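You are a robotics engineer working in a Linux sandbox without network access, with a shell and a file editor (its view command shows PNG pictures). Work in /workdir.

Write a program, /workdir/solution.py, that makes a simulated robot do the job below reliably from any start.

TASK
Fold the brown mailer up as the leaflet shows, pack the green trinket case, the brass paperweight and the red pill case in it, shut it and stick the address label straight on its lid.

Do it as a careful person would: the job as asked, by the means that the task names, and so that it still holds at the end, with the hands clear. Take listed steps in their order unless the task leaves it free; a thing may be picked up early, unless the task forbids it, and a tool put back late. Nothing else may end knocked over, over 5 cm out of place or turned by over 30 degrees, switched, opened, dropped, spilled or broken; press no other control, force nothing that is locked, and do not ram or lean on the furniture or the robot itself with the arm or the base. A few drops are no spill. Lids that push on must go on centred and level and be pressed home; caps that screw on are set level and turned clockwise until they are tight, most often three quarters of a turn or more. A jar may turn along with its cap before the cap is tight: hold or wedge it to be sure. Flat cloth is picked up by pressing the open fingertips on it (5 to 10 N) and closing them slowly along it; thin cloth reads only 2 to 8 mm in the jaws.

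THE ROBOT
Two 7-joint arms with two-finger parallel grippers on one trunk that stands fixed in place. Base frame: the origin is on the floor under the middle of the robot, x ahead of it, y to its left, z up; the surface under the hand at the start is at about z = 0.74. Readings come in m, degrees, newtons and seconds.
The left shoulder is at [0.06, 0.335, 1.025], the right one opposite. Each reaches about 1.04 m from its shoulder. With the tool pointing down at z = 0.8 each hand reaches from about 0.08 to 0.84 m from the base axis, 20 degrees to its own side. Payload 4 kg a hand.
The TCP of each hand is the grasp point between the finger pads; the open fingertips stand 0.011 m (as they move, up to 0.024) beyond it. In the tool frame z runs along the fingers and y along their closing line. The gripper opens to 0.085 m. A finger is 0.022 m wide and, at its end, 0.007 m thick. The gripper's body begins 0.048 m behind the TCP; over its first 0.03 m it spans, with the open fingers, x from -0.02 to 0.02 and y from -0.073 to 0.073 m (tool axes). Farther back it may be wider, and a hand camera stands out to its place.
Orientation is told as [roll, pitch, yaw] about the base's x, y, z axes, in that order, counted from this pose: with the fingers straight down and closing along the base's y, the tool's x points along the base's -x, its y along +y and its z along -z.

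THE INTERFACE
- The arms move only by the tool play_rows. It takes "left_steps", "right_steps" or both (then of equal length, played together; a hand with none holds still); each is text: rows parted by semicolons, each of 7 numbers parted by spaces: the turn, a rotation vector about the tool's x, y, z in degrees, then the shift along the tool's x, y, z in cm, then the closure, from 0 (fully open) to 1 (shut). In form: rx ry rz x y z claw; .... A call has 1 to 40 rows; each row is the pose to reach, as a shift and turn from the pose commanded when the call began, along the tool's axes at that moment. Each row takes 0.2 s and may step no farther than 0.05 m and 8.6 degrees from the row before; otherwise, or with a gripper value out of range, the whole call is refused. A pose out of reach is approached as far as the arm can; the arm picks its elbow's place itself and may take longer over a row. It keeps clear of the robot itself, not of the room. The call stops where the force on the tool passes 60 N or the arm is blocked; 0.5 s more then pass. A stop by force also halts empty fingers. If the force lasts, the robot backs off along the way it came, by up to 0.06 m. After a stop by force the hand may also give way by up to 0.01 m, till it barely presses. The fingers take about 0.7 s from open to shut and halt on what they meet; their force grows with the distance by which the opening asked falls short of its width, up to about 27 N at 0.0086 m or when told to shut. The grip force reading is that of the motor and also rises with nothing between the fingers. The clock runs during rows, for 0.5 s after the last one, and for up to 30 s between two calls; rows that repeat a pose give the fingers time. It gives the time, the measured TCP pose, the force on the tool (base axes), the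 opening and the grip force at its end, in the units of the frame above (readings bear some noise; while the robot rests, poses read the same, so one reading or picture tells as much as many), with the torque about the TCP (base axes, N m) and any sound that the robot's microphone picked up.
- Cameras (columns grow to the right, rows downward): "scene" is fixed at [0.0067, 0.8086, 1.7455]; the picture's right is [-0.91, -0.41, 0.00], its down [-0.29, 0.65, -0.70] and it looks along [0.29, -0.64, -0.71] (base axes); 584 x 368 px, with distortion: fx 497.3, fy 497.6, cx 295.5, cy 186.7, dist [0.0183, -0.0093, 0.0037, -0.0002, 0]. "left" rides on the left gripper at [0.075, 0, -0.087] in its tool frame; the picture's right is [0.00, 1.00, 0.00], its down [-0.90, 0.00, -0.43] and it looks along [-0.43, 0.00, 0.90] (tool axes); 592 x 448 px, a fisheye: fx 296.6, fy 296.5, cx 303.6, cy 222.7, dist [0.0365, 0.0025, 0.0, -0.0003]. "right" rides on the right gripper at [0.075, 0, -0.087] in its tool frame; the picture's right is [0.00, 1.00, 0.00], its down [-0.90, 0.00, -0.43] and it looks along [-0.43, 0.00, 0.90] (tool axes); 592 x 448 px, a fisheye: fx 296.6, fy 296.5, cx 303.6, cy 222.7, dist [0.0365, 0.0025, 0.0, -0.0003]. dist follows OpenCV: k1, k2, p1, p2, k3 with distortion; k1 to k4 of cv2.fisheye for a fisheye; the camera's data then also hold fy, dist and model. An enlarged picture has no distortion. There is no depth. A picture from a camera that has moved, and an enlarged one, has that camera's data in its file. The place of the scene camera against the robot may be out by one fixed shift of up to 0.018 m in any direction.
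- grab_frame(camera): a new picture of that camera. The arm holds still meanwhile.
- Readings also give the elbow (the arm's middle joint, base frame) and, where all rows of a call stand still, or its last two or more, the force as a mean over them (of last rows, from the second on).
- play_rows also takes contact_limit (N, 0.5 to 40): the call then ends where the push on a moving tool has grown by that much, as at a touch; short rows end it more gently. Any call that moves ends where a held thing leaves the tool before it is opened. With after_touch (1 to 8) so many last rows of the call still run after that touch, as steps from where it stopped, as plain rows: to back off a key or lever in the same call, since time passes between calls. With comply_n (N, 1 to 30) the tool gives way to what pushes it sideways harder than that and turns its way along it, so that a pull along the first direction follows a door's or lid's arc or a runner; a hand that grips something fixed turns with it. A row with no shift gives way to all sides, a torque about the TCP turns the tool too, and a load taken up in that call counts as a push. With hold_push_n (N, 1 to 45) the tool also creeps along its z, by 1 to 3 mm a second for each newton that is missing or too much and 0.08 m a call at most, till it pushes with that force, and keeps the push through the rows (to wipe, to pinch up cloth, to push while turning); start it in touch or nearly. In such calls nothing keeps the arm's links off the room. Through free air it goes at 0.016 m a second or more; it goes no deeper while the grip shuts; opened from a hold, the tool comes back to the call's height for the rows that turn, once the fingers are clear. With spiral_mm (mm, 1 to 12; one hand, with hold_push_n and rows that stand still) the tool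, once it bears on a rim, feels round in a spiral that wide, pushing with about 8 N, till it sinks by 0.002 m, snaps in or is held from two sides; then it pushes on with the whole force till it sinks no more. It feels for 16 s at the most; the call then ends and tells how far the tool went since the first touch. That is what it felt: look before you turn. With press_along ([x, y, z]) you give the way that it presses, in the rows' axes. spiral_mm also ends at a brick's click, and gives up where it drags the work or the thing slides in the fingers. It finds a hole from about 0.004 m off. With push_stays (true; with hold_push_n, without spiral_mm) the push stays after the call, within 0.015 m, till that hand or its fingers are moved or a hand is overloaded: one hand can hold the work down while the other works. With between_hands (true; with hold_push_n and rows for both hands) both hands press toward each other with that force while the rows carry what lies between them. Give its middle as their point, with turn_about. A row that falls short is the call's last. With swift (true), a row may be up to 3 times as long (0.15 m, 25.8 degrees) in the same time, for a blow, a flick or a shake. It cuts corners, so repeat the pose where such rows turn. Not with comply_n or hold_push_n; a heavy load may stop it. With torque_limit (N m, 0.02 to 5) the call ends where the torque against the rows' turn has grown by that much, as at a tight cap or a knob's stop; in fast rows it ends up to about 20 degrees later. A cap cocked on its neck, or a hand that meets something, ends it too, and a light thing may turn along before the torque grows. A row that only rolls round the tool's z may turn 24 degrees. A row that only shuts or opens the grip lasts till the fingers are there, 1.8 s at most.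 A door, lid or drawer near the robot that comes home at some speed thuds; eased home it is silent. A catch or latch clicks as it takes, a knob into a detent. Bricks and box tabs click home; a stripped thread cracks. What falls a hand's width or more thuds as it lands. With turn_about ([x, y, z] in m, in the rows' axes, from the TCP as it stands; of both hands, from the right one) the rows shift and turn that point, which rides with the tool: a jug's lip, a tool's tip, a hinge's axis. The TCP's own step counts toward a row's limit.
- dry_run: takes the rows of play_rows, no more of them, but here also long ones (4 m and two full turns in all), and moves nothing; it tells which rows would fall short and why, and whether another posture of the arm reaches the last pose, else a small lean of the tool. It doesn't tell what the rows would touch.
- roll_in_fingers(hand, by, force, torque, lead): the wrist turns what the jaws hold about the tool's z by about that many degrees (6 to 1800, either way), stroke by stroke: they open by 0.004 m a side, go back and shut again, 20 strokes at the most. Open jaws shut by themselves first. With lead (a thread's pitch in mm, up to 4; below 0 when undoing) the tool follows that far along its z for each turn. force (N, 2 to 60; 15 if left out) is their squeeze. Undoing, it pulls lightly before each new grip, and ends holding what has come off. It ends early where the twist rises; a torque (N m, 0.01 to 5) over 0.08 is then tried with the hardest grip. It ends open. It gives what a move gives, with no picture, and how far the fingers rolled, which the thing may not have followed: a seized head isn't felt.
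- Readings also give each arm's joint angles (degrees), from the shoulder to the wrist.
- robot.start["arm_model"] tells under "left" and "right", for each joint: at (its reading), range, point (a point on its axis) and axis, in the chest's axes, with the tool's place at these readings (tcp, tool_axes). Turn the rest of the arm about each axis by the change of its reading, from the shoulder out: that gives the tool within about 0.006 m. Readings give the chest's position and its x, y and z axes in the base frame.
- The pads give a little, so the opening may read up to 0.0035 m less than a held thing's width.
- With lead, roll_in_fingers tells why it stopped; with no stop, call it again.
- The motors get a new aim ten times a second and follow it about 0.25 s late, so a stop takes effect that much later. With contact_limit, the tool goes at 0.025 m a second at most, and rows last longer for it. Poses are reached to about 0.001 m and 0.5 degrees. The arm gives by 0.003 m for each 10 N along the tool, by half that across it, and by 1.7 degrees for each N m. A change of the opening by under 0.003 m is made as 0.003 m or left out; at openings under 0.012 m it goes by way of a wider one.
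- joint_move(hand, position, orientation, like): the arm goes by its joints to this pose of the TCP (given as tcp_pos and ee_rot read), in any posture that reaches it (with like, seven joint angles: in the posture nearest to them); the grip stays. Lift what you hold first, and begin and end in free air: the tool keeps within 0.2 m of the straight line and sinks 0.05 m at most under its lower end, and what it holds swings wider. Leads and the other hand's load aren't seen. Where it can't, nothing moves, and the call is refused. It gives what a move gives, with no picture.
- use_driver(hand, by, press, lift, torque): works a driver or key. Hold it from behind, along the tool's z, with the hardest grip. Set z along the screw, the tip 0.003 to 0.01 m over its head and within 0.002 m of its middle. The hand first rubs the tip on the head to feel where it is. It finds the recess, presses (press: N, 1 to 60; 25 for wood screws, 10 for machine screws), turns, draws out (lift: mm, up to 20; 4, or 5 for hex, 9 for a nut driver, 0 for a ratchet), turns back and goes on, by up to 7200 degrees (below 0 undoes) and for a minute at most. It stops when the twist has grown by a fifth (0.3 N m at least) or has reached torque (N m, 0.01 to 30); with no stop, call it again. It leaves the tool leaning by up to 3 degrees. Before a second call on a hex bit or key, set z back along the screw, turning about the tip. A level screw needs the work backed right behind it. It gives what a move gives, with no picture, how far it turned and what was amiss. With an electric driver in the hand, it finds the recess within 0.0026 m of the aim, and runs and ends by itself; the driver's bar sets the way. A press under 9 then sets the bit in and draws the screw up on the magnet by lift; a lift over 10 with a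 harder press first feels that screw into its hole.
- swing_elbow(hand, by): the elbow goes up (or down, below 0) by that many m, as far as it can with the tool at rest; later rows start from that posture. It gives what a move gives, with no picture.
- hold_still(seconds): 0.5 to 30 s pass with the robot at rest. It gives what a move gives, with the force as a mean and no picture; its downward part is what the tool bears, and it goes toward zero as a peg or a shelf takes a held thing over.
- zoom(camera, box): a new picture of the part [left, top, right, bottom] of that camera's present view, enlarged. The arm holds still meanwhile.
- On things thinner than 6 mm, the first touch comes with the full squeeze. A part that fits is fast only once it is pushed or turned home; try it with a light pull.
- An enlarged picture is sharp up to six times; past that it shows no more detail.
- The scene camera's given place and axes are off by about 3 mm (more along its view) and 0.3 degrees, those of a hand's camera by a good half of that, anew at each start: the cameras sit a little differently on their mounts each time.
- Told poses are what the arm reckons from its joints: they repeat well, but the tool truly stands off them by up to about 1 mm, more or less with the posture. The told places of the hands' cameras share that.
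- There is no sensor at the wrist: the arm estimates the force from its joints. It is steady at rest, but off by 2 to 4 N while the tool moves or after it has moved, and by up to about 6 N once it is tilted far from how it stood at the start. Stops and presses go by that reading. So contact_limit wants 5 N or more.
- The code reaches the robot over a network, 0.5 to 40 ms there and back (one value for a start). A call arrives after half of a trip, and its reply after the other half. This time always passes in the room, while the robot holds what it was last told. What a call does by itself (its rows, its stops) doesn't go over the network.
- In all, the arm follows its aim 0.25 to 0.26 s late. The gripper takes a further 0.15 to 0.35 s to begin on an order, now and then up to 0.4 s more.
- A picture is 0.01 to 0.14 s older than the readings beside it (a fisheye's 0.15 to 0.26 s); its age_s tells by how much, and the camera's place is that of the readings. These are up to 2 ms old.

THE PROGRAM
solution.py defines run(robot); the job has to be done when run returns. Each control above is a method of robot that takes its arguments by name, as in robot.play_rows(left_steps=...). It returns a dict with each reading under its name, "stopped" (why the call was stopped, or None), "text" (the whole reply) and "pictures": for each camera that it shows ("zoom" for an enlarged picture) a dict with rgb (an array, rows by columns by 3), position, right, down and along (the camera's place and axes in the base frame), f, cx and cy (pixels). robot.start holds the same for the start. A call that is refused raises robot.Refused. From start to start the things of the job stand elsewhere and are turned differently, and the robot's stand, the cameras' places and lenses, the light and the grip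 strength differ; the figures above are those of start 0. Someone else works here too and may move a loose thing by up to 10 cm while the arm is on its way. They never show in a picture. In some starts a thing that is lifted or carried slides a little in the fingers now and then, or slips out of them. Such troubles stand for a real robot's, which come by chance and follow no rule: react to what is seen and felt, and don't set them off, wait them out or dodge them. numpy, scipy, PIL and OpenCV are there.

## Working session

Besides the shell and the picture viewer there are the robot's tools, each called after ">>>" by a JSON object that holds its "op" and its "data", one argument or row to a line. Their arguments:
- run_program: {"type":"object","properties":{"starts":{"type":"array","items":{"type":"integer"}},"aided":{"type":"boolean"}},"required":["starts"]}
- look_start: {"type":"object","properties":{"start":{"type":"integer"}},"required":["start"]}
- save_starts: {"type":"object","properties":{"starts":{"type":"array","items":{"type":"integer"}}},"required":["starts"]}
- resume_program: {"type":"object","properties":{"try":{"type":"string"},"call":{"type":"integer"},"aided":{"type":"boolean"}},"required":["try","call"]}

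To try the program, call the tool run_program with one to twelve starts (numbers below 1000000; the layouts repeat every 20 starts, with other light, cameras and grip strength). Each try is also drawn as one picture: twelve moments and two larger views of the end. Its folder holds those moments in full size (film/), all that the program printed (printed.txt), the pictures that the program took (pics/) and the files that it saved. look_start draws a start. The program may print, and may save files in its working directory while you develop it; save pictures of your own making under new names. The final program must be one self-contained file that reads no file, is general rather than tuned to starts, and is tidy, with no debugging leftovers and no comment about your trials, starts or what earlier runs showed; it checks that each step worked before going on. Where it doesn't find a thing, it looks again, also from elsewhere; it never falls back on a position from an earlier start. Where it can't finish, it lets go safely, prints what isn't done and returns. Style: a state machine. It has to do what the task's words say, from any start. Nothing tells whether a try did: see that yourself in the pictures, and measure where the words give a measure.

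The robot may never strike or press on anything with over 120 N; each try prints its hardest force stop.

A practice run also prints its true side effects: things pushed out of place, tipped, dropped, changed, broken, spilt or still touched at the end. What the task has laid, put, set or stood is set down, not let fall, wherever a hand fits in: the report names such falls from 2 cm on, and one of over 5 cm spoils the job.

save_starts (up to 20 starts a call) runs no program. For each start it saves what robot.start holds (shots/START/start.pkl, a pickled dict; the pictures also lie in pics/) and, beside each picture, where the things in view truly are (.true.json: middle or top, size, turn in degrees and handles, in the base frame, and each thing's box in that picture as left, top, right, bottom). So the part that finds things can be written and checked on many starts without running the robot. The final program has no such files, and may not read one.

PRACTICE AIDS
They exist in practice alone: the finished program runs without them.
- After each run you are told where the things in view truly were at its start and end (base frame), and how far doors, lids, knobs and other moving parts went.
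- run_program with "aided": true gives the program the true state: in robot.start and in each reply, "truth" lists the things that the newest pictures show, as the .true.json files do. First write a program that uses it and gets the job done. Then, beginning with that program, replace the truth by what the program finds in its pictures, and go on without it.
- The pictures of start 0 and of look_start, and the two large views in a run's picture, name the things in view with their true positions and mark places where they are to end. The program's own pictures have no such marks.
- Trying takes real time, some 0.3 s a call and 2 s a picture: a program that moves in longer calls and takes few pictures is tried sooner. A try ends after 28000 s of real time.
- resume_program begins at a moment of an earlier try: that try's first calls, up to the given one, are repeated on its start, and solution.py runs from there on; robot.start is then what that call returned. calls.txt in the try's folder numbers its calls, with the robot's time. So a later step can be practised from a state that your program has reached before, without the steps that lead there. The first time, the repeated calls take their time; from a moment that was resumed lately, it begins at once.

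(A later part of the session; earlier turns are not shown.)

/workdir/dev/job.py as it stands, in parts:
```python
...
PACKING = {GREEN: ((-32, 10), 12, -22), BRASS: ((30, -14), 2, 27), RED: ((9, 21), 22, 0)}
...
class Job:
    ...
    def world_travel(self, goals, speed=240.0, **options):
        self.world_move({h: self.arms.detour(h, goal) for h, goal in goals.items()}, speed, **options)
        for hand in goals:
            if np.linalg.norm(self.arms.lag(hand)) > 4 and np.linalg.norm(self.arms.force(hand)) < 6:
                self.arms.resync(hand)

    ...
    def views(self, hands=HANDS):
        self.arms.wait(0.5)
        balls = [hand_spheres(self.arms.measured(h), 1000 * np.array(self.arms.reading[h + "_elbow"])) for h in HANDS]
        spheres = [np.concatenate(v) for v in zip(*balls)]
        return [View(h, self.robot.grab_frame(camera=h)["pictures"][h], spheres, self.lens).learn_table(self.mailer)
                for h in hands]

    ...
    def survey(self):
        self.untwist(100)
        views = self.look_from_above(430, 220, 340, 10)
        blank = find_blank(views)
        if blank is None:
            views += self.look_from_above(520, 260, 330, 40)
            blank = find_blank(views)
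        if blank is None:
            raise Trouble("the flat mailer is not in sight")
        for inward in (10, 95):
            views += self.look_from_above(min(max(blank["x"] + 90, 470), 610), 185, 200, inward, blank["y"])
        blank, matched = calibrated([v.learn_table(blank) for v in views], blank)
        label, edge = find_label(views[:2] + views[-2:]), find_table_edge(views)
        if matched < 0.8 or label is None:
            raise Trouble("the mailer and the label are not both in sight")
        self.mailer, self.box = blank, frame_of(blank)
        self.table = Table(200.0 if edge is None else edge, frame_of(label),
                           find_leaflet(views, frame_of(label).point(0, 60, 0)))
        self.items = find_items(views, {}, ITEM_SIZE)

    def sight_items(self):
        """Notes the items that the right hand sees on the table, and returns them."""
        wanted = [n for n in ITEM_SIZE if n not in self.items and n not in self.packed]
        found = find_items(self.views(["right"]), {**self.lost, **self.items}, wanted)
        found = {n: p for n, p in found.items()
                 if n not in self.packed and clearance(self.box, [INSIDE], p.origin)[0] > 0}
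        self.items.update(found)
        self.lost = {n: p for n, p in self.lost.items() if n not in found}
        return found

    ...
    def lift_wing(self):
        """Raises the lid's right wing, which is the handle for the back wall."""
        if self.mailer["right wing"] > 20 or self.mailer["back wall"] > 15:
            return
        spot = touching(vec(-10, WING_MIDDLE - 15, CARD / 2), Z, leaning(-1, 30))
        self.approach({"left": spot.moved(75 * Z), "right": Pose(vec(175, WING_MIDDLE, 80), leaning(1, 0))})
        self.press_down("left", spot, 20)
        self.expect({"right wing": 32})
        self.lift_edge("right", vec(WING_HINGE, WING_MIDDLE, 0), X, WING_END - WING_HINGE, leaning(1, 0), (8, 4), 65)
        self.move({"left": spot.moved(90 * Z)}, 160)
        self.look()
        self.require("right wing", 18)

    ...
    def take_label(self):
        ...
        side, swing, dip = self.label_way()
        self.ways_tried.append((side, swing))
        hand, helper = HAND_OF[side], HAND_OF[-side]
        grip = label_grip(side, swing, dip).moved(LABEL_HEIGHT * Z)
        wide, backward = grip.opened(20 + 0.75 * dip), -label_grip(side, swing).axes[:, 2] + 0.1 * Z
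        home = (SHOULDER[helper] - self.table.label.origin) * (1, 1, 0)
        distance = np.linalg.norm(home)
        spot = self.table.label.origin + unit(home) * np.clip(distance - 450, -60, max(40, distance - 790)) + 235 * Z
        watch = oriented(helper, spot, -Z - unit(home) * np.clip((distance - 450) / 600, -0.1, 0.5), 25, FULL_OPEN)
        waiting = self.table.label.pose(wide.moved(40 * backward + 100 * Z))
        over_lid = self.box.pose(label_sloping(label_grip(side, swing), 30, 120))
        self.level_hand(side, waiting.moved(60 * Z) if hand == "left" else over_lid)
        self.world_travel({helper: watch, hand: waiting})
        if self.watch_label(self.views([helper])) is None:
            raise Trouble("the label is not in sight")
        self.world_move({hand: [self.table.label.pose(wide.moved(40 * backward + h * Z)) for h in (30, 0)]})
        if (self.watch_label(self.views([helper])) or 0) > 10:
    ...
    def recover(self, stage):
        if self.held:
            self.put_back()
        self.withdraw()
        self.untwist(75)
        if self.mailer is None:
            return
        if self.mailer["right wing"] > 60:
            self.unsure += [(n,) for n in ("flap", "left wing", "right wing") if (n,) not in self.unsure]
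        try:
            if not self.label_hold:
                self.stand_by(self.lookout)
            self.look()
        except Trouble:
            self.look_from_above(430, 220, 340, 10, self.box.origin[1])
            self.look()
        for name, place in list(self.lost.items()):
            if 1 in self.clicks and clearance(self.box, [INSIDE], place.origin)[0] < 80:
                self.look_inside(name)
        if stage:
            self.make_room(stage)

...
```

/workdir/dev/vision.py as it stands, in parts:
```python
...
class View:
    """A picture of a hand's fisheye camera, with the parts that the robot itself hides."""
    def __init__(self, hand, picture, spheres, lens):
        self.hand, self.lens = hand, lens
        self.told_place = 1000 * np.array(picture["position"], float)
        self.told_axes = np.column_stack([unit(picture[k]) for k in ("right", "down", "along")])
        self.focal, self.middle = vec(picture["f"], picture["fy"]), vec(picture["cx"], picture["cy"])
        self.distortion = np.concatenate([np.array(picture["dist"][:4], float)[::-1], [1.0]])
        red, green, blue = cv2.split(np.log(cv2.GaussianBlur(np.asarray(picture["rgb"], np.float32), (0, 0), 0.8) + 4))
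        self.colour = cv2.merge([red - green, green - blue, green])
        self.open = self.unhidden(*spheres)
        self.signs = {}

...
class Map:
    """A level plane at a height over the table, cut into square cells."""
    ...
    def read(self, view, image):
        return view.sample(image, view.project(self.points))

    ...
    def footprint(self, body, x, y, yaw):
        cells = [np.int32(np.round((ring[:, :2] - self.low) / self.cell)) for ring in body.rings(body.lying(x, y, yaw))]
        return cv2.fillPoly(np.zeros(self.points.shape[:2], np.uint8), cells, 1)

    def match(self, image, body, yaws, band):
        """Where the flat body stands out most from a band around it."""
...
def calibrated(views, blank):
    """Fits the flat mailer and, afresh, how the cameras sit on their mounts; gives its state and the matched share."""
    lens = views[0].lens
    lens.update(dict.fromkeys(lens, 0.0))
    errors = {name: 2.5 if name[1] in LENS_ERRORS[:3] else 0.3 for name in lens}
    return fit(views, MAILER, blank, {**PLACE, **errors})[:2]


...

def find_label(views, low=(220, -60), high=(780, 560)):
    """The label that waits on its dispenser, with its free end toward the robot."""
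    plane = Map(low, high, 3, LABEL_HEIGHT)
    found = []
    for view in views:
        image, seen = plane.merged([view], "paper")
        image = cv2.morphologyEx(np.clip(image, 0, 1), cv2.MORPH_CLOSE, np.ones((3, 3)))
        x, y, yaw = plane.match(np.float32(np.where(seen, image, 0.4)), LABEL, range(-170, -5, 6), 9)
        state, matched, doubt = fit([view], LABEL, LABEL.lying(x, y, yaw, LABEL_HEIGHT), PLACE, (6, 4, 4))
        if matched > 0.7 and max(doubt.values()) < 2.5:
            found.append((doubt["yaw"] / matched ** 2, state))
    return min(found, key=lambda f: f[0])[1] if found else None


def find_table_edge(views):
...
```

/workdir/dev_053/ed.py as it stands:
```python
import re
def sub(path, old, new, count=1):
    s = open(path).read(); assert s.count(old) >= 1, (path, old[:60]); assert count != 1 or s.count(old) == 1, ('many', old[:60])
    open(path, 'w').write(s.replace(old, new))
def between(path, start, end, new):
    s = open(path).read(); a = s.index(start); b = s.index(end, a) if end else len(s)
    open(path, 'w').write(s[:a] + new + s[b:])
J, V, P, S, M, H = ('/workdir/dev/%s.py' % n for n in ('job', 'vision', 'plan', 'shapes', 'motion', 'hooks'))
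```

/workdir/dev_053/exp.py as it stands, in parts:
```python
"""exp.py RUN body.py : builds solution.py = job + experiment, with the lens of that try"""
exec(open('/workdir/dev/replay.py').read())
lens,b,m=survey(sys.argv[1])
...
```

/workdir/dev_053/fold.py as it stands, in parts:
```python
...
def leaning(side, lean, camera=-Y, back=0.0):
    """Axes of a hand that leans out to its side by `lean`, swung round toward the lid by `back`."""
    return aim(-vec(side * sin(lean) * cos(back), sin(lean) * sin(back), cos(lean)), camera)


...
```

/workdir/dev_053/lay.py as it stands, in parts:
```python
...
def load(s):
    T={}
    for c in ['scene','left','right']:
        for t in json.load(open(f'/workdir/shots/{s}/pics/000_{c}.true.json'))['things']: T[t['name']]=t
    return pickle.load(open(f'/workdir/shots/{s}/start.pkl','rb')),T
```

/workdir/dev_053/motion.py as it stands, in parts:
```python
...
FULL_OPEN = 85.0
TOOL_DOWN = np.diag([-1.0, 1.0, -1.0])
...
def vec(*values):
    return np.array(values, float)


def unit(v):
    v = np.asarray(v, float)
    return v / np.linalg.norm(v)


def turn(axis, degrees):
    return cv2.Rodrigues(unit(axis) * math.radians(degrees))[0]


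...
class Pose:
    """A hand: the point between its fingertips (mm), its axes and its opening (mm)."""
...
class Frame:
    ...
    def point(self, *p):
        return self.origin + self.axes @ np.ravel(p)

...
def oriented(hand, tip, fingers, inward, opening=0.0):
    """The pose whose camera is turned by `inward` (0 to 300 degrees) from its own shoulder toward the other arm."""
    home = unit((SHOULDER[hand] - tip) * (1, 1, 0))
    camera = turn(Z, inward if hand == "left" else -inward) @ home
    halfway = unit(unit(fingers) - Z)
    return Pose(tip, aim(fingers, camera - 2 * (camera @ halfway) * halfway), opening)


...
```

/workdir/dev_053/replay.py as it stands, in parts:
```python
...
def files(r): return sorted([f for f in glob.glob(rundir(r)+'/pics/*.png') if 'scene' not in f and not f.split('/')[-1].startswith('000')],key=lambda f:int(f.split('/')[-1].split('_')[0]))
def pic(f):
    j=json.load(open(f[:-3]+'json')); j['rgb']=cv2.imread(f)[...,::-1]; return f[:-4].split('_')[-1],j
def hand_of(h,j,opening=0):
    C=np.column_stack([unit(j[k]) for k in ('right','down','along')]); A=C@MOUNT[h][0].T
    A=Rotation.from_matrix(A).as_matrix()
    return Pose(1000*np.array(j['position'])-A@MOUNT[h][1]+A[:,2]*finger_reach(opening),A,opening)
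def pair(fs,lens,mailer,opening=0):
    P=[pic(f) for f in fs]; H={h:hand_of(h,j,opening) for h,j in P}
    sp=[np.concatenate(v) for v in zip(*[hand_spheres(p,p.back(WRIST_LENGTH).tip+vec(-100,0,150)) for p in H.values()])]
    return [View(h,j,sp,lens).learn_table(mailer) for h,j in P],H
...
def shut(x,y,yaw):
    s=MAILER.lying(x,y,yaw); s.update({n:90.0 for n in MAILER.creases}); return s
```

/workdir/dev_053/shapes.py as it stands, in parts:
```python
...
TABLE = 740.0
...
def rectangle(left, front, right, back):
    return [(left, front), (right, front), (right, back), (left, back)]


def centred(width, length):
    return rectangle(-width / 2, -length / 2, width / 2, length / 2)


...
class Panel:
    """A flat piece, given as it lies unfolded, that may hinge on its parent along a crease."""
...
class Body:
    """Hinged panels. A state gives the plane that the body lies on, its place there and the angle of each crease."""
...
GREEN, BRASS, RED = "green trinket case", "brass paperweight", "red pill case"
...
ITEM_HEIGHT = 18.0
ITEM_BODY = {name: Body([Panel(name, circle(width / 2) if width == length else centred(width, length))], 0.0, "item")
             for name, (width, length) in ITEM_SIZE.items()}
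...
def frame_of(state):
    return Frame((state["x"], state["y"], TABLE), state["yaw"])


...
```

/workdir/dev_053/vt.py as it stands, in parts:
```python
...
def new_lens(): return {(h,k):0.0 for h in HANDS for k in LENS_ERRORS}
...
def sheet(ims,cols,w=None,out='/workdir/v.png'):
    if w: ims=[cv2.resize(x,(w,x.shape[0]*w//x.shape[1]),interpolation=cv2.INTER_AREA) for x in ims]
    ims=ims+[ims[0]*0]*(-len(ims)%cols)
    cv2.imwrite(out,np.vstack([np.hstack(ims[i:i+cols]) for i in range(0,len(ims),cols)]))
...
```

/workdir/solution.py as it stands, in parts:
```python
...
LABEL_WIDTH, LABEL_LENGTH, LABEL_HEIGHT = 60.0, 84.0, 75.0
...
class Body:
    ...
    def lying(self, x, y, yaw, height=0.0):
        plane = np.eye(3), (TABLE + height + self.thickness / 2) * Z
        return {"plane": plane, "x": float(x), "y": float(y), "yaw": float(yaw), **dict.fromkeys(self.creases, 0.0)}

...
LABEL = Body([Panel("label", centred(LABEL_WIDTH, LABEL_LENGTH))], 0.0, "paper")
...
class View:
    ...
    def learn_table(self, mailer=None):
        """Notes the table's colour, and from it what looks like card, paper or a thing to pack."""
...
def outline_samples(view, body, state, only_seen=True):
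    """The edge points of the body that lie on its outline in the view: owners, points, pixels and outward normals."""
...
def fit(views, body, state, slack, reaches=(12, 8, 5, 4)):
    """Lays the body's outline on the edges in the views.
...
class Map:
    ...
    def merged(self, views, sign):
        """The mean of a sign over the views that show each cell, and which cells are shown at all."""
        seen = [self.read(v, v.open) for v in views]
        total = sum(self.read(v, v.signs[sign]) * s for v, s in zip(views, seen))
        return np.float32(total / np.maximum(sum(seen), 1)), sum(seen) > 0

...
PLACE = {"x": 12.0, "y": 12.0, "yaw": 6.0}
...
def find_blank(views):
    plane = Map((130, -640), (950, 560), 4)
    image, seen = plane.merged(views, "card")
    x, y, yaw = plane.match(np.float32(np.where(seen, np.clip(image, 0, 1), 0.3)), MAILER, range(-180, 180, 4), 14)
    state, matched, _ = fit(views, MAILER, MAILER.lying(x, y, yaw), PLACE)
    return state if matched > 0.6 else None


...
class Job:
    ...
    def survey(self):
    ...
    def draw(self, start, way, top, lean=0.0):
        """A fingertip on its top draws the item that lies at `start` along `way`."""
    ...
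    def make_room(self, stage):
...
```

```bash
cd /workdir && cat > /tmp/e2.py <<'E'
exec(open('/workdir/dev/ed.py').read())
sub(V,'''def find_label(views, low=(220, -60), high=(780, 560)):
    """The label that waits on its dispenser, with its free end toward the robot."""
''','''def find_label(views, low=(220, -60), high=(780, 560), most_doubt=5.0):
    """The label that waits on its dispenser, with its free end toward the robot."""
''')
sub(V,'''        if matched > 0.7 and max(doubt.values()) < 2.5:
''','''        if matched > 0.7 and max(doubt.values()) < 2.5 and doubt["yaw"] < most_doubt * matched ** 2:
''')
sub(J,'''        label, edge = find_label(views[:2] + views[-2:]), find_table_edge(views)
''','''        label, edge = self.seek_label([v for v in views if v.hand == "left"]), find_table_edge(views)
''')
sub(J,'''    def sight_items(self):
''','''    def seek_label(self, views):
        """Looks from more places while glare or the fingers leave the label in doubt."""
        for x, y in ((400, 350), (560, 330), (440, 260)):
            if find_label(views, most_doubt=2.2):
                break
            self.world_travel({"left": Pose(vec(x, y, TABLE + 300), TOOL_DOWN, FULL_OPEN)})
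            views += self.views(["left"])
        return find_label(views)

    def sight_items(self):
''')
sub(J,'''        watch = oriented(helper, spot, -Z''','''        spot += (-45, 0, 45)[len(self.ways_tried) % 3] * np.cross(unit(home), Z)
        watch = oriented(helper, spot, -Z''')
E
python3 /tmp/e2.py; awk 'length>120' dev/vision.py dev/job.py; cat > /tmp/a7.py <<'E'
exec(open('/workdir/dev/replay.py').read())
import multiprocessing as mp
cv2.setNumThreads(1)
def one(d):
    r=d.split('/')[-1].replace('_start','_')
    F=files(r); lens=new_lens()
    R_=[f for f in F if 'right' in f]; Jn=[json.load(open(f[:-3]+'json')) for f in R_]
    ok=[i for i,j in enumerate(Jn) if abs(j['position'][0]-0.425)<0.03 and -0.19<j['position'][1]<-0.07 and abs(j['position'][2]-0.982)<0.012 and abs(j['along'][1])<0.2]
    if not ok: return r,'-'
    f=R_[ok[-1]]; h,j=pic(f); hand=hand_of(h,j,60)
    loc=Pose(vec(20,-20,135),leaning(1,8),60); A=hand.axes@loc.axes.T; yaw=math.degrees(math.atan2(A[1,0],A[0,0]))
    o=hand.tip-turn(Z,yaw)@loc.tip; m=shut(o[0],o[1],yaw); m.update({'lid':0.,'flap':0.,'left wing':0.,'right wing':0.})
    view=pair([f],lens,m,60)[0][0]; box=frame_of(m); packed={}; out=[]
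    for name in (GREEN,BRASS,RED):
        plane = Map(box.origin[:2] - 130, box.origin[:2] + 130, 2, ITEM_HEIGHT)
        image = np.clip(plane.read(view, view.signs["item"]), 0, 1)
        (x,y),_,push=PACKING[name]; c=box.point(x+push,y,0)
        image*=np.linalg.norm(plane.points[...,:2]-c[:2],axis=2)<(48 if name==GREEN else 33)
        x, y, yaw = plane.match(image, ITEM_BODY[name], range(0, 180, 10 if name == GREEN else 180), 10)
        out.append('%.2f'%image[plane.footprint(ITEM_BODY[name], x, y, yaw) > 0].mean())
    return r[4:],'/'.join(out)
D=sorted(sum((glob.glob('/workdir/runs/%s_start*'%k) for k in ('039','043','050','052','054')),[]))
with mp.Pool(2) as p: print('  '.join('%s:%s'%x for x in p.map(one,D)))
E
python3 /tmp/a7.py
```

```text
100:0.97/0.97/0.96  103:0.97/0.95/0.96  105:0.98/0.95/0.96  106:0.97/0.98/0.96  108:0.98/0.94/0.95  111:0.96/0.95/0.94  113:0.95/0.89/0.92  116:0.98/0.99/0.96  118:0.98/0.94/0.96  119:0.97/0.96/0.95  101:0.98/0.98/0.97  102:0.97/0.95/0.96  104:0.99/0.98/0.95  107:0.97/0.93/0.95  109:0.97/0.94/0.97  110:0.98/0.91/0.90  112:0.96/0.94/0.96  114:0.99/0.95/0.95  115:0.98/0.98/0.97  117:0.97/0.95/0.96  120:0.98/0.95/0.96  121:0.97/0.96/0.94  122:0.98/0.96/0.96  124:0.98/0.95/0.96  127:0.96/0.95/0.96  130:0.97/0.92/0.95  050_132:-  135:0.96/0.97/0.94  137:0.98/0.96/0.95  139:0.96/0.95/0.93  123:0.97/0.95/0.96  125:0.97/0.95/0.94  126:0.98/0.97/0.96  128:0.97/0.96/0.94  129:0.98/0.96/0.97  131:0.97/0.96/0.97  133:0.96/0.30/0.21  134:0.96/0.95/0.94  136:0.98/0.95/0.95  138:0.98/0.96/0.96  152:0.96/0.93/0.96  140:0.97/0.95/0.95  141:0.97/0.95/0.95  142:0.97/0.97/0.95  143:0.98/0.97/0.95  144:0.96/0.96/0.96  146:0.97/0.96/0.96  147:0.97/0.96/0.96  149:0.97/0.94/0.96  150:0.97/0.90/0.95  153:0.98/0.95/0.96  054_155:-  172:0.97/0.97/0.96
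```

```bash
cd /workdir; cat dev/exp.py; cat /tmp/x7.py; ls /tmp/x*.py; cat dev/{motion,shapes,vision,plan,job}.py > solution.py; cat >> solution.py <<'E'


def run(robot):
    job = Job(robot)
    real = globals()["find_label"]
    def forced(views, low=(220, -60), high=(780, 560), most_doubt=5.0):
        s = real(views[-1:], most_doubt=most_doubt)
        print(len(views), "sure" if most_doubt < 5 else "any", s and [round(s[k]) for k in PLACE], "all:", bool(real(views, most_doubt=2.2)))
        return None if most_doubt < 5 else real(views)
    globals()["find_label"] = forced
    job.survey()
    print(job.table.label.origin.round(), round(job.table.label.yaw), job.box.origin.round(), len(job.items))
    job.make_room("flat")
    print("laid out", job.box.origin.round())
E
```

```text
"""exp.py RUN body.py : builds solution.py = job + experiment, with the lens of that try"""
exec(open('/workdir/dev/replay.py').read())
lens,b,m=survey(sys.argv[1])
src=''.join(open('/workdir/dev/%s.py'%n).read() for n in ('motion','shapes','vision','plan','job'))
open('/workdir/solution.py','w').write(src+'\nLENS = %r\n'%lens+'''
def note(*a): print(*a,file=open('log.txt','a'))
class Exp(Job):
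    def views(self, hands=HANDS):
        grab=self.robot.grab_frame; self.T={}
        class Rb:
            def grab_frame(_, camera):
                r=grab(camera=camera); self.T.update({t['name']:t for t in r.get('truth') or []}); return r
        robot,self.robot=self.robot,Rb()
        try: return Job.views(self,hands)
        finally: self.robot=robot
    def report(self, tag):
        self.look(); side,swing=self.label_hold or self.was
        grip,hand=label_grip(side,swing),self.arms.measured(HAND_OF[side]); axes=hand.axes@grip.axes.T
        guess={"plane":(axes,hand.tip-axes@grip.tip),**dict.fromkeys({**PLACE,**SAG},0.0)}
        l,matched,_=fit([v for v in self.seen if v.hand!=HAND_OF[side]],LABEL,guess,{**PLACE,**SAG},(20,12,6,4,4))
        t=self.T.get('address label')
        note(tag,' '.join('%s%.1f'%(n[0] if n!='yaw' else 'Y',l[n]) for n in {**PLACE,**SAG}),'m%.2f'%matched,'box%.1f'%self.box.yaw,
             t and 'true %s yaw%.1f tilt%s'%(np.round(self.box.local(1000*vec(*t['centre']))-LABEL_SPOT,1),t['yaw']-self.box.yaw,t.get('tilt')),
             'F',np.round(self.arms.force(HAND_OF[side]),1),'w%.1f'%self.arms.width(HAND_OF[side]))
def begin(robot,x,y,yaw,hold):
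    J=Exp(robot); J.lens.update(LENS); J.mailer=MAILER.lying(x,y,yaw); J.mailer.update({n:90.0 for n in MAILER.creases}); J.box=frame_of(J.mailer)
    J.label_hold=J.was=hold
    for h in HANDS: J.arms.command[h]=J.arms.measured(h,0.0)
    return J
'''+open(sys.argv[2]).read())
def run(robot):
    J=begin(robot,514,-92,-87,None)
    J.mailer.update({n:0.0 for n in ('lid','flap','left wing','right wing')})
    J.table=Table(332,Frame((605,348,TABLE),-113),np.array([[880.,y,TABLE] for y in range(-200,100,8)]))
    J.clicks={1:2,-1:2}; J.packed={GREEN:Frame((-54,10,0),0)}; J.items={RED:Frame((451,-430,TABLE),0)}; J.lost={BRASS:Frame((503,-185,TABLE),0)}
    draw=J.draw
    def spy(*a): note('draw',a); draw(*a); note('drawn; force',J.arms.force('right'))
    J.draw=spy
    J.look(); J.look_inside(BRASS)
    for name in (BRASS,RED):
        for k in range(3):
            try:
                if k: J.recover('right side')
                elif name==BRASS: J.make_room('right side')
                J.pack(name); note('ok',name,J.box.origin,J.box.yaw); break
            except (Trouble,robot.Refused) as t: note('trouble',name,t)
/tmp/x1.py
/tmp/x2.py
/tmp/x3.py
/tmp/x4.py
/tmp/x5.py
/tmp/x6.py
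/tmp/x7.py
```

>>> {"op": "run_program", "data": {
  "starts": [125,155,128]
}}

```text
start 125: the program crashed; ended at 73 s after 41 calls; force stops 0; side effects: order case is still touched; picture: runs/055_start125/film.png
truly, at the start (base frame, m): brown mailer middle [0.472, -0.053, 0.741], turned -66.0 degrees; green trinket case middle [0.578, -0.314, 0.748], turned -72.0 degrees; brown mailer inside top [0.476, -0.051, 0.743], turned -66.0 degrees; brass paperweight middle [0.416, -0.333, 0.748], turned -119.0 degrees; red pill case middle [0.374, -0.231, 0.749], turned 150.0 degrees; address label middle [0.396, 0.278, 0.815], turned -77.0 degrees; brown mailer right inner wall middle [0.551, -0.233, 0.741], turned to 0.0 degrees (shut 90.0, open 0.0); brown mailer right wall top middle [0.539, -0.204, 0.741], turned to 0.0 degrees (shut 90.0, open 0.0); brown mailer right front ear middle [0.446, -0.201, 0.741], turned to -0.0 degrees (shut 90.0, open 0.0); brown mailer right outer wall middle [0.526, -0.174, 0.741], turned to -0.0 degrees (shut 90.0, open 0.0); brown mailer back wall middle [0.551, -0.019, 0.741], turned to -0.0 degrees (shut 90.0, open 0.0); brown mailer left back ear middle [0.499, 0.095, 0.741], turned to 0.0 degrees (shut 90.0, open 0.0); brown mailer right back ear middle [0.6, -0.133, 0.741], turned to 0.0 degrees (shut 90.0, open 0.0); brown mailer left lid wing middle [0.583, 0.119, 0.741], turned to 0.0 degrees (shut 90.0, open 0.0); brown mailer lid middle [0.628, 0.015, 0.741], turned to -0.0 degrees (shut 90.0, open 0.0); brown mailer left outer wall middle [0.419, 0.068, 0.741], turned to -0.0 degrees (shut 90.0, open 0.0)
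truly, at the end (base frame, m): brown mailer middle [0.472, -0.053, 0.741], turned -66.0 degrees; green trinket case middle [0.607, -0.346, 0.748], turned -64.0 degrees; brown mailer inside top [0.476, -0.051, 0.743], turned -66.0 degrees; brass paperweight middle [0.453, -0.461, 0.748], turned -140.0 degrees; red pill case middle [0.374, -0.231, 0.749], turned 150.0 degrees; address label middle [0.396, 0.278, 0.815], turned -77.0 degrees; brown mailer right inner wall middle [0.551, -0.233, 0.741], turned to 0.0 degrees (shut 90.0, open 0.0); brown mailer right wall top middle [0.539, -0.204, 0.741], turned to 0.0 degrees (shut 90.0, open 0.0); brown mailer right outer wall middle [0.526, -0.174, 0.741], turned to -0.0 degrees (shut 90.0, open 0.0); brown mailer right front ear middle [0.446, -0.201, 0.741], turned to -0.0 degrees (shut 90.0, open 0.0); brown mailer right back ear middle [0.6, -0.133, 0.741], turned to 0.0 degrees (shut 90.0, open 0.0); brown mailer right lid wing middle [0.674, -0.088, 0.741], turned to 0.0 degrees (shut 90.0, open 0.0); label dispenser middle [0.469, 0.295, 0.782], turned -77.0 degrees; brown mailer front wall middle [0.394, -0.087, 0.741], turned to 0.0 degrees (shut 90.0, open 0.0); brown mailer back wall middle [0.551, -0.019, 0.741], turned to -0.0 degrees (shut 90.0, open 0.0); brown mailer left inner wall middle [0.393, 0.127, 0.741], turned to 0.0 degrees (shut 90.0, open 0.0)
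truly, parts that move: brown mailer right inner wall turns from 90 (shut) to 0 (open) degrees: 0 at the start, 0 to 0 on the way, 0 at the end; brown mailer right wall top turns from 90 (shut) to 0 (open) degrees: 0 at the start, 0 to 0 on the way, 0 at the end; brown mailer right front ear turns from 90 (shut) to 0 (open) degrees: -0 at the start, -0 to -0 on the way, -0 at the end; brown mailer right outer wall turns from 90 (shut) to 0 (open) degrees: -0 at the start, -0 to -0 on the way, -0 at the end; brown mailer back wall turns from 90 (shut) to 0 (open) degrees: -0 at the start, -0 to -0 on the way, -0 at the end; brown mailer left back ear turns from 90 (shut) to 0 (open) degrees: 0 at the start, 0 to 0 on the way, 0 at the end; brown mailer right back ear turns from 90 (shut) to 0 (open) degrees: 0 at the start, 0 to 0 on the way, 0 at the end; brown mailer left lid wing turns from 90 (shut) to 0 (open) degrees: 0 at the start, 0 to 0 on the way, 0 at the end
3 sure None all: False
4 sure None all: False
5 sure None all: False
6 any None all: False
[397. 277. 740.] -77 [473. -54. 740.] 3
Traceback (most recent call last):
  File "solution.py", line 1922, in run
    job.make_room("flat")
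    ~~~~~~~~~~~~~^^^^^^^^
  File "solution.py", line 1345, in make_room
    self.clear_items()
    ~~~~~~~~~~~~~~~~^^
  File "solution.py", line 1282, in clear_items
    self.set_aside(name)
    ~~~~~~~~~~~~~~^^^^^^
  File "solution.py", line 1262, in set_aside
    frame, tilt = self.pick(name, (0, -12, 12))
                  ~~~~~~~~~^^^^^^^^^^^^^^^^^^^^
  File "solution.py", line 1222, in pick
    self.world_move({"right": grip.opened(width + 20)}, 40, contact_limit=14)
    ~~~~~~~~~~~~~~~^^^^^^^^^^^^^^^^^^^^^^^^^^^^^^^^^^^^^^^^^^^^^^^^^^^^^^^^^^
  File "solution.py", line 993, in world_move
    raise Trouble("a move ended early (%s)" % halted)
<run_path>.Trouble: a move ended early (stopped in row 3 (right hand): the force on the tool changed by as much as was asked; the commanded pose now lies on the row's line, as far along as the tool got)

start 155: the program ran to its end; ended at 107 s after 76 calls; force stops 0; side effects: none; picture: runs/055_start155/film.png
truly, at the start (base frame, m): brown mailer middle [0.482, 0.016, 0.741], turned -90.0 degrees; green trinket case middle [0.529, -0.37, 0.748], turned -72.0 degrees; brown mailer inside top [0.486, 0.016, 0.743], turned -90.0 degrees; brass paperweight middle [0.67, -0.165, 0.748], turned -21.0 degrees; red pill case middle [0.392, -0.294, 0.749], turned -93.0 degrees; address label middle [0.564, 0.278, 0.815], turned -63.0 degrees; brown mailer left back ear middle [0.566, 0.141, 0.741], turned to 0.0 degrees (shut 90.0, open 0.0); brown mailer left outer wall middle [0.482, 0.149, 0.741], turned to -0.0 degrees (shut 90.0, open 0.0); brown mailer left wall top middle [0.482, 0.181, 0.741], turned to 0.0 degrees (shut 90.0, open 0.0); brown mailer left inner wall middle [0.483, 0.213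, 0.741], turned to 0.0 degrees (shut 90.0, open 0.0); brown mailer back wall middle [0.567, 0.016, 0.741], turned to -0.0 degrees (shut 90.0, open 0.0); brown mailer left lid wing middle [0.652, 0.129, 0.741], turned to 0.0 degrees (shut 90.0, open 0.0); brown mailer left front ear middle [0.398, 0.141, 0.741], turned to -0.0 degrees (shut 90.0, open 0.0); label dispenser middle [0.63, 0.312, 0.782], turned -63.0 degrees; brown mailer lid middle [0.651, 0.015, 0.741], turned to -0.0 degrees (shut 90.0, open 0.0); brown mailer front wall middle [0.396, 0.017, 0.741], turned to 0.0 degrees (shut 90.0, open 0.0)
truly, at the end (base frame, m): brown mailer middle [0.47, -0.059, 0.742], turned -86.0 degrees; green trinket case middle [0.45, -0.459, 0.748], turned 47.0 degrees; brown mailer inside top [0.474, -0.059, 0.743], turned -86.0 degrees; red pill case middle [0.551, -0.51, 0.749], turned -118.0 degrees; address label middle [0.564, 0.278, 0.815], turned -63.0 degrees; brown mailer right back ear middle [0.562, -0.179, 0.742], turned to 0.0 degrees (shut 90.0, open 0.0); brown mailer left front ear middle [0.378, 0.06, 0.742], turned to -0.0 degrees (shut 90.0, open 0.0); brown mailer left wall top middle [0.46, 0.105, 0.741], turned to 0.0 degrees (shut 90.0, open 0.0); brown mailer right wall top middle [0.48, -0.224, 0.742], turned to 0.0 degrees (shut 90.0, open 0.0); brown mailer left inner wall middle [0.458, 0.137, 0.742], turned to 0.0 degrees (shut 90.0, open 0.0); brown mailer right inner wall middle [0.482, -0.256, 0.742], turned to 0.0 degrees (shut 90.0, open 0.0); brown mailer left outer wall middle [0.462, 0.073, 0.741], turned to -0.0 degrees (shut 90.0, open 0.0); brown mailer right outer wall middle [0.478, -0.192, 0.741], turned to -0.0 degrees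 (shut 90.0, open 0.0); brown mailer right lid wing middle [0.647, -0.162, 0.742], turned to 0.0 degrees (shut 90.0, open 0.0); brown mailer left back ear middle [0.546, 0.07, 0.742], turned to 0.0 degrees (shut 90.0, open 0.0); brown mailer right front ear middle [0.394, -0.189, 0.742], turned to 0.0 degrees (shut 90.0, open 0.0)
truly, parts that move: brown mailer left back ear turns from 90 (shut) to 0 (open) degrees: 0 at the start, 0 to 0 on the way, 0 at the end; brown mailer left outer wall turns from 90 (shut) to 0 (open) degrees: -0 at the start, -0 to -0 on the way, -0 at the end; brown mailer left wall top turns from 90 (shut) to 0 (open) degrees: 0 at the start, 0 to 0 on the way, 0 at the end; brown mailer left inner wall turns from 90 (shut) to 0 (open) degrees: 0 at the start, 0 to 0 on the way, 0 at the end; brown mailer back wall turns from 90 (shut) to 0 (open) degrees: -0 at the start, -0 to -0 on the way, -0 at the end; brown mailer left lid wing turns from 90 (shut) to 0 (open) degrees: 0 at the start, 0 to 0 on the way, 0 at the end; brown mailer left front ear turns from 90 (shut) to 0 (open) degrees: -0 at the start, -0 to -0 on the way, -0 at the end; brown mailer lid turns from 90 (shut) to 0 (open) degrees: -0 at the start, -0 to -0 on the way, -0 at the end
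3 sure [565, 279, -62] all: True
4 sure [563, 278, -63] all: True
5 sure [563, 278, -63] all: True
6 any [564, 278, -63] all: True
[564. 279. 740.] -63 [481.  17. 740.] 3
laid out [470. -59. 740.]

start 128: the program ran to its end; ended at 124 s after 77 calls; force stops 0; side effects: none; picture: runs/055_start128/film.png
truly, at the start (base frame, m): brown mailer middle [0.413, 0.182, 0.741], turned -90.0 degrees; green trinket case middle [0.634, -0.057, 0.748], turned 89.0 degrees; brown mailer inside top [0.417, 0.182, 0.743], turned -90.0 degrees; brass paperweight middle [0.473, -0.144, 0.748], turned -174.0 degrees; red pill case middle [0.368, -0.26, 0.749], turned -77.0 degrees; address label middle [0.483, 0.411, 0.815], turned -97.0 degrees; label dispenser middle [0.557, 0.401, 0.782], turned -97.0 degrees; brown mailer left back ear middle [0.497, 0.307, 0.741], turned to 0.0 degrees (shut 90.0, open 0.0); brown mailer left lid wing middle [0.583, 0.296, 0.741], turned to 0.0 degrees (shut 90.0, open 0.0); brown mailer left inner wall middle [0.412, 0.378, 0.741], turned to 0.0 degrees (shut 90.0, open 0.0); brown mailer left wall top middle [0.412, 0.347, 0.741], turned to 0.0 degrees (shut 90.0, open 0.0); brown mailer left outer wall middle [0.412, 0.314, 0.741], turned to -0.0 degrees (shut 90.0, open 0.0); brown mailer back wall middle [0.499, 0.182, 0.741], turned to -0.0 degrees (shut 90.0, open 0.0); brown mailer right inner wall middle [0.415, -0.015, 0.741], turned to 0.0 degrees (shut 90.0, open 0.0); brown mailer lid middle [0.583, 0.183, 0.741], turned to -0.0 degrees (shut 90.0, open 0.0); brown mailer left front ear middle [0.328, 0.306, 0.741], turned to -0.0 degrees (shut 90.0, open 0.0)
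truly, at the end (base frame, m): brown mailer middle [0.47, -0.059, 0.742], turned -87.0 degrees; green trinket case middle [0.569, -0.469, 0.748], turned 50.0 degrees; brown mailer inside top [0.474, -0.059, 0.743], turned -87.0 degrees; brass paperweight middle [0.652, -0.39, 0.748], turned 157.0 degrees; red pill case middle [0.46, -0.42, 0.749], turned -100.0 degrees; brown mailer left front ear middle [0.379, 0.06, 0.742], turned to 0.1 degrees (shut 90.0, open 0.0); brown mailer right back ear middle [0.562, -0.179, 0.742], turned to 0.0 degrees (shut 90.0, open 0.0); brown mailer left wall top middle [0.46, 0.105, 0.742], turned to 0.0 degrees (shut 90.0, open 0.0); brown mailer right wall top middle [0.48, -0.224, 0.742], turned to 0.0 degrees (shut 90.0, open 0.0); brown mailer left inner wall middle [0.459, 0.137, 0.742], turned to 0.0 degrees (shut 90.0, open 0.0); brown mailer right inner wall middle [0.482, -0.256, 0.742], turned to 0.0 degrees (shut 90.0, open 0.0); brown mailer left outer wall middle [0.462, 0.073, 0.742], turned to -0.0 degrees (shut 90.0, open 0.0); brown mailer right outer wall middle [0.478, -0.191, 0.742], turned to -0.0 degrees (shut 90.0, open 0.0); brown mailer right lid wing middle [0.647, -0.162, 0.742], turned to 0.0 degrees (shut 90.0, open 0.0); brown mailer left back ear middle [0.547, 0.07, 0.742], turned to 0.0 degrees (shut 90.0, open 0.0); brown mailer right front ear middle [0.394, -0.189, 0.742], turned to 0.0 degrees (shut 90.0, open 0.0)
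truly, parts that move: brown mailer left back ear turns from 90 (shut) to 0 (open) degrees: 0 at the start, 0 to 0 on the way, 0 at the end; brown mailer left lid wing turns from 90 (shut) to 0 (open) degrees: 0 at the start, 0 to 0 on the way, 0 at the end; brown mailer left inner wall turns from 90 (shut) to 0 (open) degrees: 0 at the start, 0 to 0 on the way, 0 at the end; brown mailer left wall top turns from 90 (shut) to 0 (open) degrees: 0 at the start, 0 to 0 on the way, 0 at the end; brown mailer left outer wall turns from 90 (shut) to 0 (open) degrees: -0 at the start, -0 to -0 on the way, -0 at the end; brown mailer back wall turns from 90 (shut) to 0 (open) degrees: -0 at the start, -0 to -0 on the way, -0 at the end; brown mailer right inner wall turns from 90 (shut) to 0 (open) degrees: 0 at the start, 0 to 0 on the way, 0 at the end; brown mailer lid turns from 90 (shut) to 0 (open) degrees: -0 at the start, -0 to -0 on the way, -0 at the end
3 sure [482, 412, -97] all: True
4 sure [482, 411, -97] all: True
5 sure [483, 411, -97] all: True
6 any [482, 412, -97] all: True
[482. 411. 740.] -97 [413. 182. 740.] 3
laid out [470. -59. 740.]
```

```bash
cd /workdir && cat dev/{motion,shapes,vision,plan,job,main}.py > solution.py; cat > /tmp/a8.py <<'E'
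exec(open('/workdir/dev/replay.py').read())
ims=[];sg=[]
F=files('055_125'); lens=new_lens(); V=sum((pair(F[i:i+2],lens,None,85)[0] for i in (0,2,4)),[])
b=find_blank(V[:2]); b2,m2=calibrated([v.learn_table(b) for v in V],b)
plane = Map((220,-60),(780,560),3,LABEL_HEIGHT)
for f in F[6:9]:
    view=pair([f],lens,None,85)[0][0]
    image, seen = plane.merged([view], "paper")
    image = cv2.morphologyEx(np.clip(image, 0, 1), cv2.MORPH_CLOSE, np.ones((3, 3)))
    x, y, yaw = plane.match(np.float32(np.where(seen, image, 0.4)), LABEL, range(-170, -5, 6), 9)
    s,m,d=fit([view], LABEL, LABEL.lying(x, y, yaw, LABEL_HEIGHT), PLACE, (6, 4, 4))
    print(f[-14:],(x,y,yaw),[round(s[n]) for n in PLACE],round(m,2),{n:round(v,2) for n,v in d.items()},len(outline_samples(view,LABEL,s)[0]))
    ims.append(draw(view,[(LABEL,s)],raw=True)); sg.append(draw(view,sign='paper'))
sheet(ims+sg,3)
E
python3 /tmp/a8.py
```

```text
s/020_left.png (np.float64(397.0), np.float64(276.0), -80) [397, 277, -79] 0.58 {'x': np.float64(0.76), 'y': np.float64(0.73), 'yaw': np.float64(1.58)} 48
s/023_left.png (np.float64(475.0), np.float64(294.0), -74) [479, 295, -74] 0.42 {'x': np.float64(0.75), 'y': np.float64(0.78), 'yaw': np.float64(1.48)} 48
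s/027_left.png (np.float64(397.0), np.float64(276.0), -80) [396, 277, -77] 0.58 {'x': np.float64(0.64), 'y': np.float64(0.63), 'yaw': np.float64(1.35)} 48
```

View /workdir/v.png

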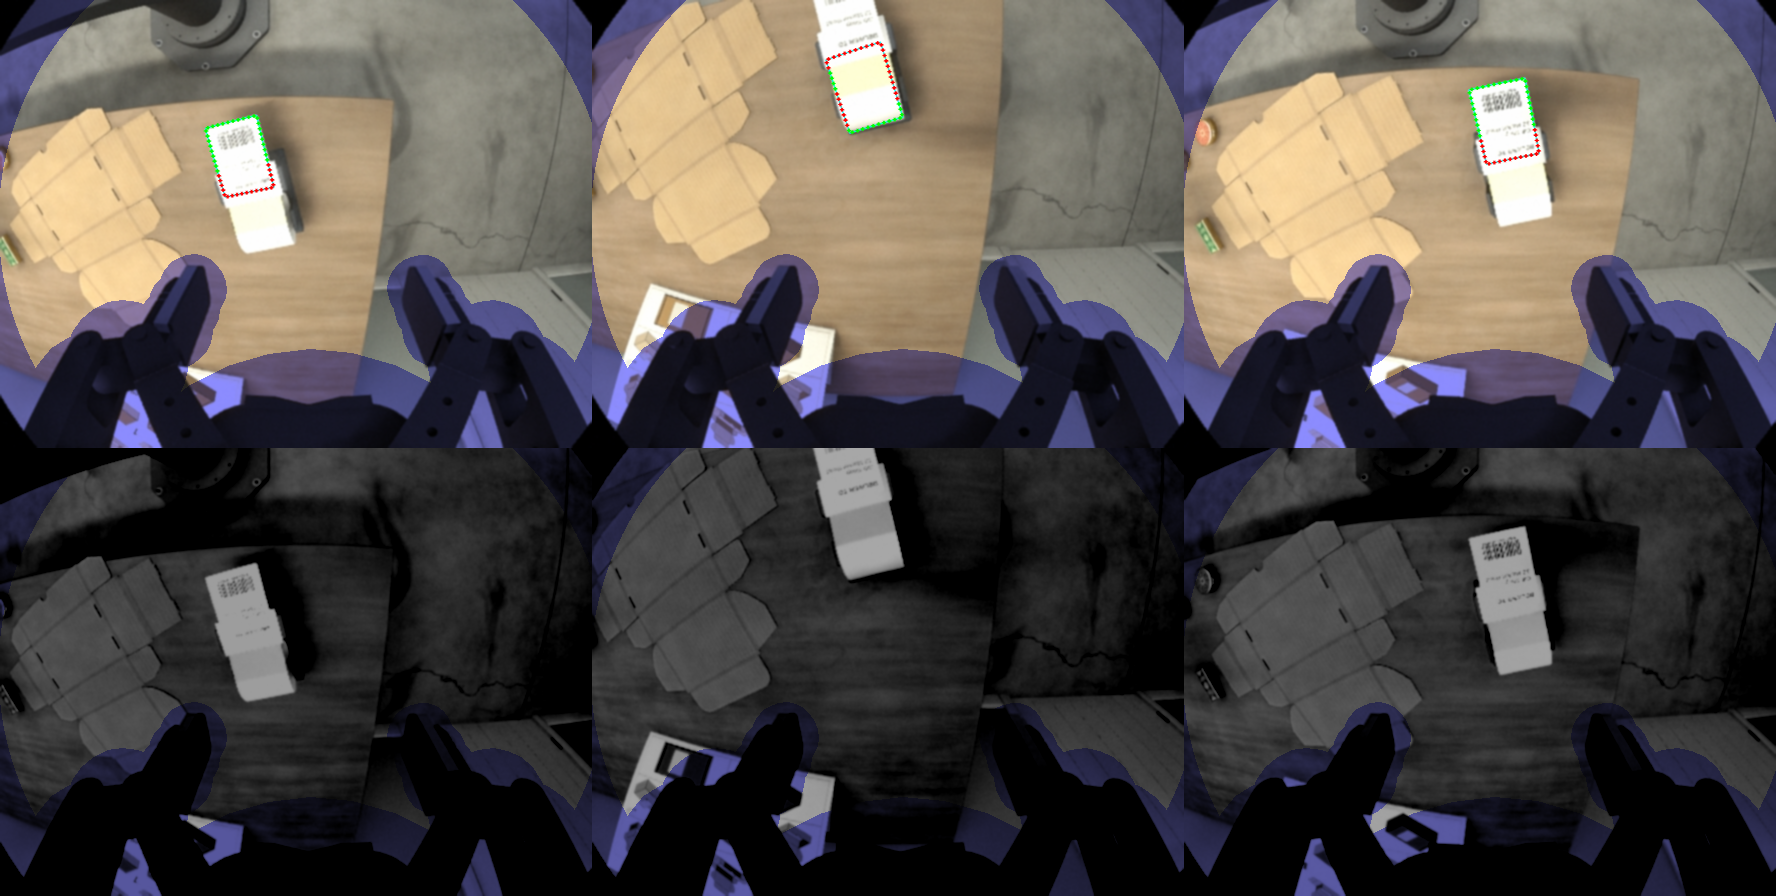

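```bash
cd /workdir; cat > /tmp/a9.py <<'E'
exec(open('/workdir/dev/replay.py').read())
import multiprocessing as mp, copy
cv2.setNumThreads(1)
TR={0:(493,333,-107),1:(468,310,-89),2:(350,400,-94),3:(465,299,-53),4:(354,390,-62),5:(396,278,-77),6:(563,235,-112),7:(611,217,-60),8:(483,411,-97),9:(634,314,-105),10:(642,188,-64),11:(652,113,-88),12:(642,205,-120),13:(605,348,-113),14:(635,259,-77),15:(564,278,-63),16:(563,251,-73),17:(355,284,-108),18:(646,291,-83),19:(495,230,-105)}
def one(d):
    r=d.split('/')[-1].replace('_start','_'); t=TR[int(r[4:])%20]
    F=files(r); lens=new_lens(); V=sum((pair(F[i:i+2],lens,None,85)[0] for i in (0,2,4)),[])
    b=find_blank(V[:2]); b2,m2=calibrated([v.learn_table(b) for v in V],b)
    out=[(r,'s%d'%k,v,t) for k,v in enumerate(V)]
    n=[int(f.split('/')[-1].split('_')[0]) for f in F]
    single=[f for f,k in zip(F,n) if k>300 and k-1 not in n and k+1 not in n][-3:]
    if r in ('052_133','050_132'): single=[]
    for f,tag in zip(single,('w0','w1','gone')): out.append((r,tag,pair([f],lens,None,85)[0][0],t))
    if r[:3]=='055':
        for f in F[6:9]: out.append((r,'e',pair([f],lens,None,85)[0][0],t))
    for o in out:
        v=o[2]; v.signs={'paper':v.signs['paper']}; v.colour=None; v.relative=np.float16(v.relative)
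    pickle.dump([(a,b_,v.__dict__,t_) for a,b_,v,t_ in out],open('/tmp/lab/%s.pkl'%r,'wb'))
D=sorted(sum((glob.glob('/workdir/runs/%s_start*'%k) for k in ('039','043','050','052','054','055')),[]))
with mp.Pool(2) as p: p.map(one,D)
E
mkdir -p /tmp/lab; df -h /tmp | tail -1; python3 /tmp/a9.py; du -sh /tmp/lab
cat > /tmp/b1.py <<'E'
exec(open('/workdir/dev/replay.py').read())
import multiprocessing as mp, copy
cv2.setNumThreads(1)
STRIP=Body([Panel("strip",rectangle(-30,-42,30,122))],0.0,"paper")
p=Panel("label",centred(60,84)); k=p.points[:,1]<8; p.points,p.tangents=p.points[k],p.tangents[k]
FREE=Body([p],0.0,"paper")
def load(f):
    for r,tag,d,t in pickle.load(open(f,'rb')):
        v=View.__new__(View); v.__dict__=d; v.relative=np.float32(v.relative); yield r,tag,v,t
def one(f):
    out=[]
    for r,tag,view,t in load(f):
        low,high=((220,-60),(780,560)) if tag[0] in 'se' else (vec(*t[:2])-170,vec(*t[:2])+170)
        plane=Map(low,high,3,LABEL_HEIGHT)
        image,seen=plane.merged([view],"paper")
        image=cv2.morphologyEx(np.clip(image,0,1),cv2.MORPH_CLOSE,np.ones((3,3)))
        x,y,yaw=plane.match(np.float32(np.where(seen,image,0.4)),STRIP,range(-170,-5,6),9)
        s,m,d=fit([view],FREE,FREE.lying(x,y,yaw,LABEL_HEIGHT),PLACE,(10,6,4,4))
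        fp=plane.footprint(STRIP,s['x'],s['y'],s['yaw'])>0
        out.append((r,tag,np.hypot(x-t[0],y-t[1]),yaw-t[2],np.hypot(s['x']-t[0],s['y']-t[1]),s['yaw']-t[2],m,max(d.values()),d['yaw'],np.where(seen,image,0.4)[fp].mean()))
    return out
if __name__=='__main__':
    with mp.Pool(2) as p: O=sum(p.map(one,sorted(glob.glob('/tmp/lab/*.pkl'))),[])
    pickle.dump(O,open('/tmp/O.pkl','wb'))
    for tag in ('s0','s2','s4','s1','s3','s5','e','w0','w1','gone'):
        A=np.array([o[2:] for o in O if o[1]==tag]); good=(A[:,2]<6)&(abs(A[:,3])<5); acc=(A[:,4]>0.8)&(A[:,5]<2.5)
        g=A[good&acc]
        print(tag,len(A),'accepted true',len(g),'false',[(o[0],*np.round(o[4:],2)) for o,a,b in zip([o for o in O if o[1]==tag],acc,good) if a and not b][:6])
        if len(g): print('   coarse max %.0f %.0f; err max %.1f yaw sd %.1f max %.1f; matched min %.2f; doubt max %.1f; paper min %.2f'%(g[:,0].max(),abs(g[:,1]).max(),g[:,2].max(),g[:,3].std(),abs(g[:,3]).max(),g[:,4].min(),g[:,5].max(),g[:,7].min()))
        if tag in('s0','e','w0'): print('   missed',[(o[0],*np.round(o[2:],1).tolist()) for o,a in zip([o for o in O if o[1]==tag],acc) if not a])
E
python3 /tmp/b1.py | sed 's/np.float64//g'
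```

```text
/dev/vda        252G  9.6G   72G  12% /
1.4G	/tmp/lab
s0 56 accepted true 51 false []
   coarse max 5 4; err max 3.1 yaw sd 0.5 max 1.5; matched min 1.00; doubt max 2.4; paper min 0.61
   missed [('039_113', 5.0, 3.0, 0.6, 1.7, 0.8, 3.6, 3.6, 0.7), ('043_109', 3.2, 1.0, 3.2, 1.2, 1.0, 2.6, 2.6, 0.8), ('052_129', 1.0, 1.0, 2.3, 1.2, 1.0, 2.6, 2.6, 0.8), ('052_133', 5.0, 3.0, 2.4, 1.8, 0.9, 3.5, 3.5, 0.6), ('054_153', 5.0, 3.0, 0.7, 1.6, 0.8, 3.6, 3.6, 0.6)]
s2 56 accepted true 45 false []
   coarse max 4 5; err max 2.7 yaw sd 0.3 max 0.9; matched min 1.00; doubt max 1.7; paper min 0.57
s4 56 accepted true 48 false []
   coarse max 5 5; err max 3.3 yaw sd 0.4 max 1.0; matched min 1.00; doubt max 2.5; paper min 0.69
s1 56 accepted true 0 false []
s3 56 accepted true 0 false []
s5 56 accepted true 0 false [('039_103', (399.73), (-43.02), (0.86), (1.66), (1.66), (0.6)), ('052_123', (400.92), (-43.29), (0.95), (1.64), (1.64), (0.6)), ('054_143', (401.12), (-43.14), (0.95), (1.62), (1.62), (0.58))]
e 9 accepted true 8 false []
   coarse max 3 3; err max 1.8 yaw sd 0.2 max 0.2; matched min 1.00; doubt max 2.0; paper min 0.64
   missed [('055_125', 1.4, -3.0, 1.8, -0.6, 0.6, 11.7, 4.1, 0.7)]
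w0 50 accepted true 50 false []
   coarse max 5 4; err max 2.3 yaw sd 0.4 max 0.8; matched min 1.00; doubt max 1.6; paper min 0.72
   missed []
w1 50 accepted true 50 false []
   coarse max 5 4; err max 2.3 yaw sd 0.4 max 0.9; matched min 1.00; doubt max 1.6; paper min 0.71
gone 50 accepted true 0 false [('039_116', (42.24), (-8.83), (0.85), (2.13), (2.13), (0.65)), ('043_114', (41.75), (-9.73), (0.81), (1.92), (1.92), (0.7)), ('052_134', (41.55), (-9.43), (0.85), (1.98), (1.98), (0.71))]
```

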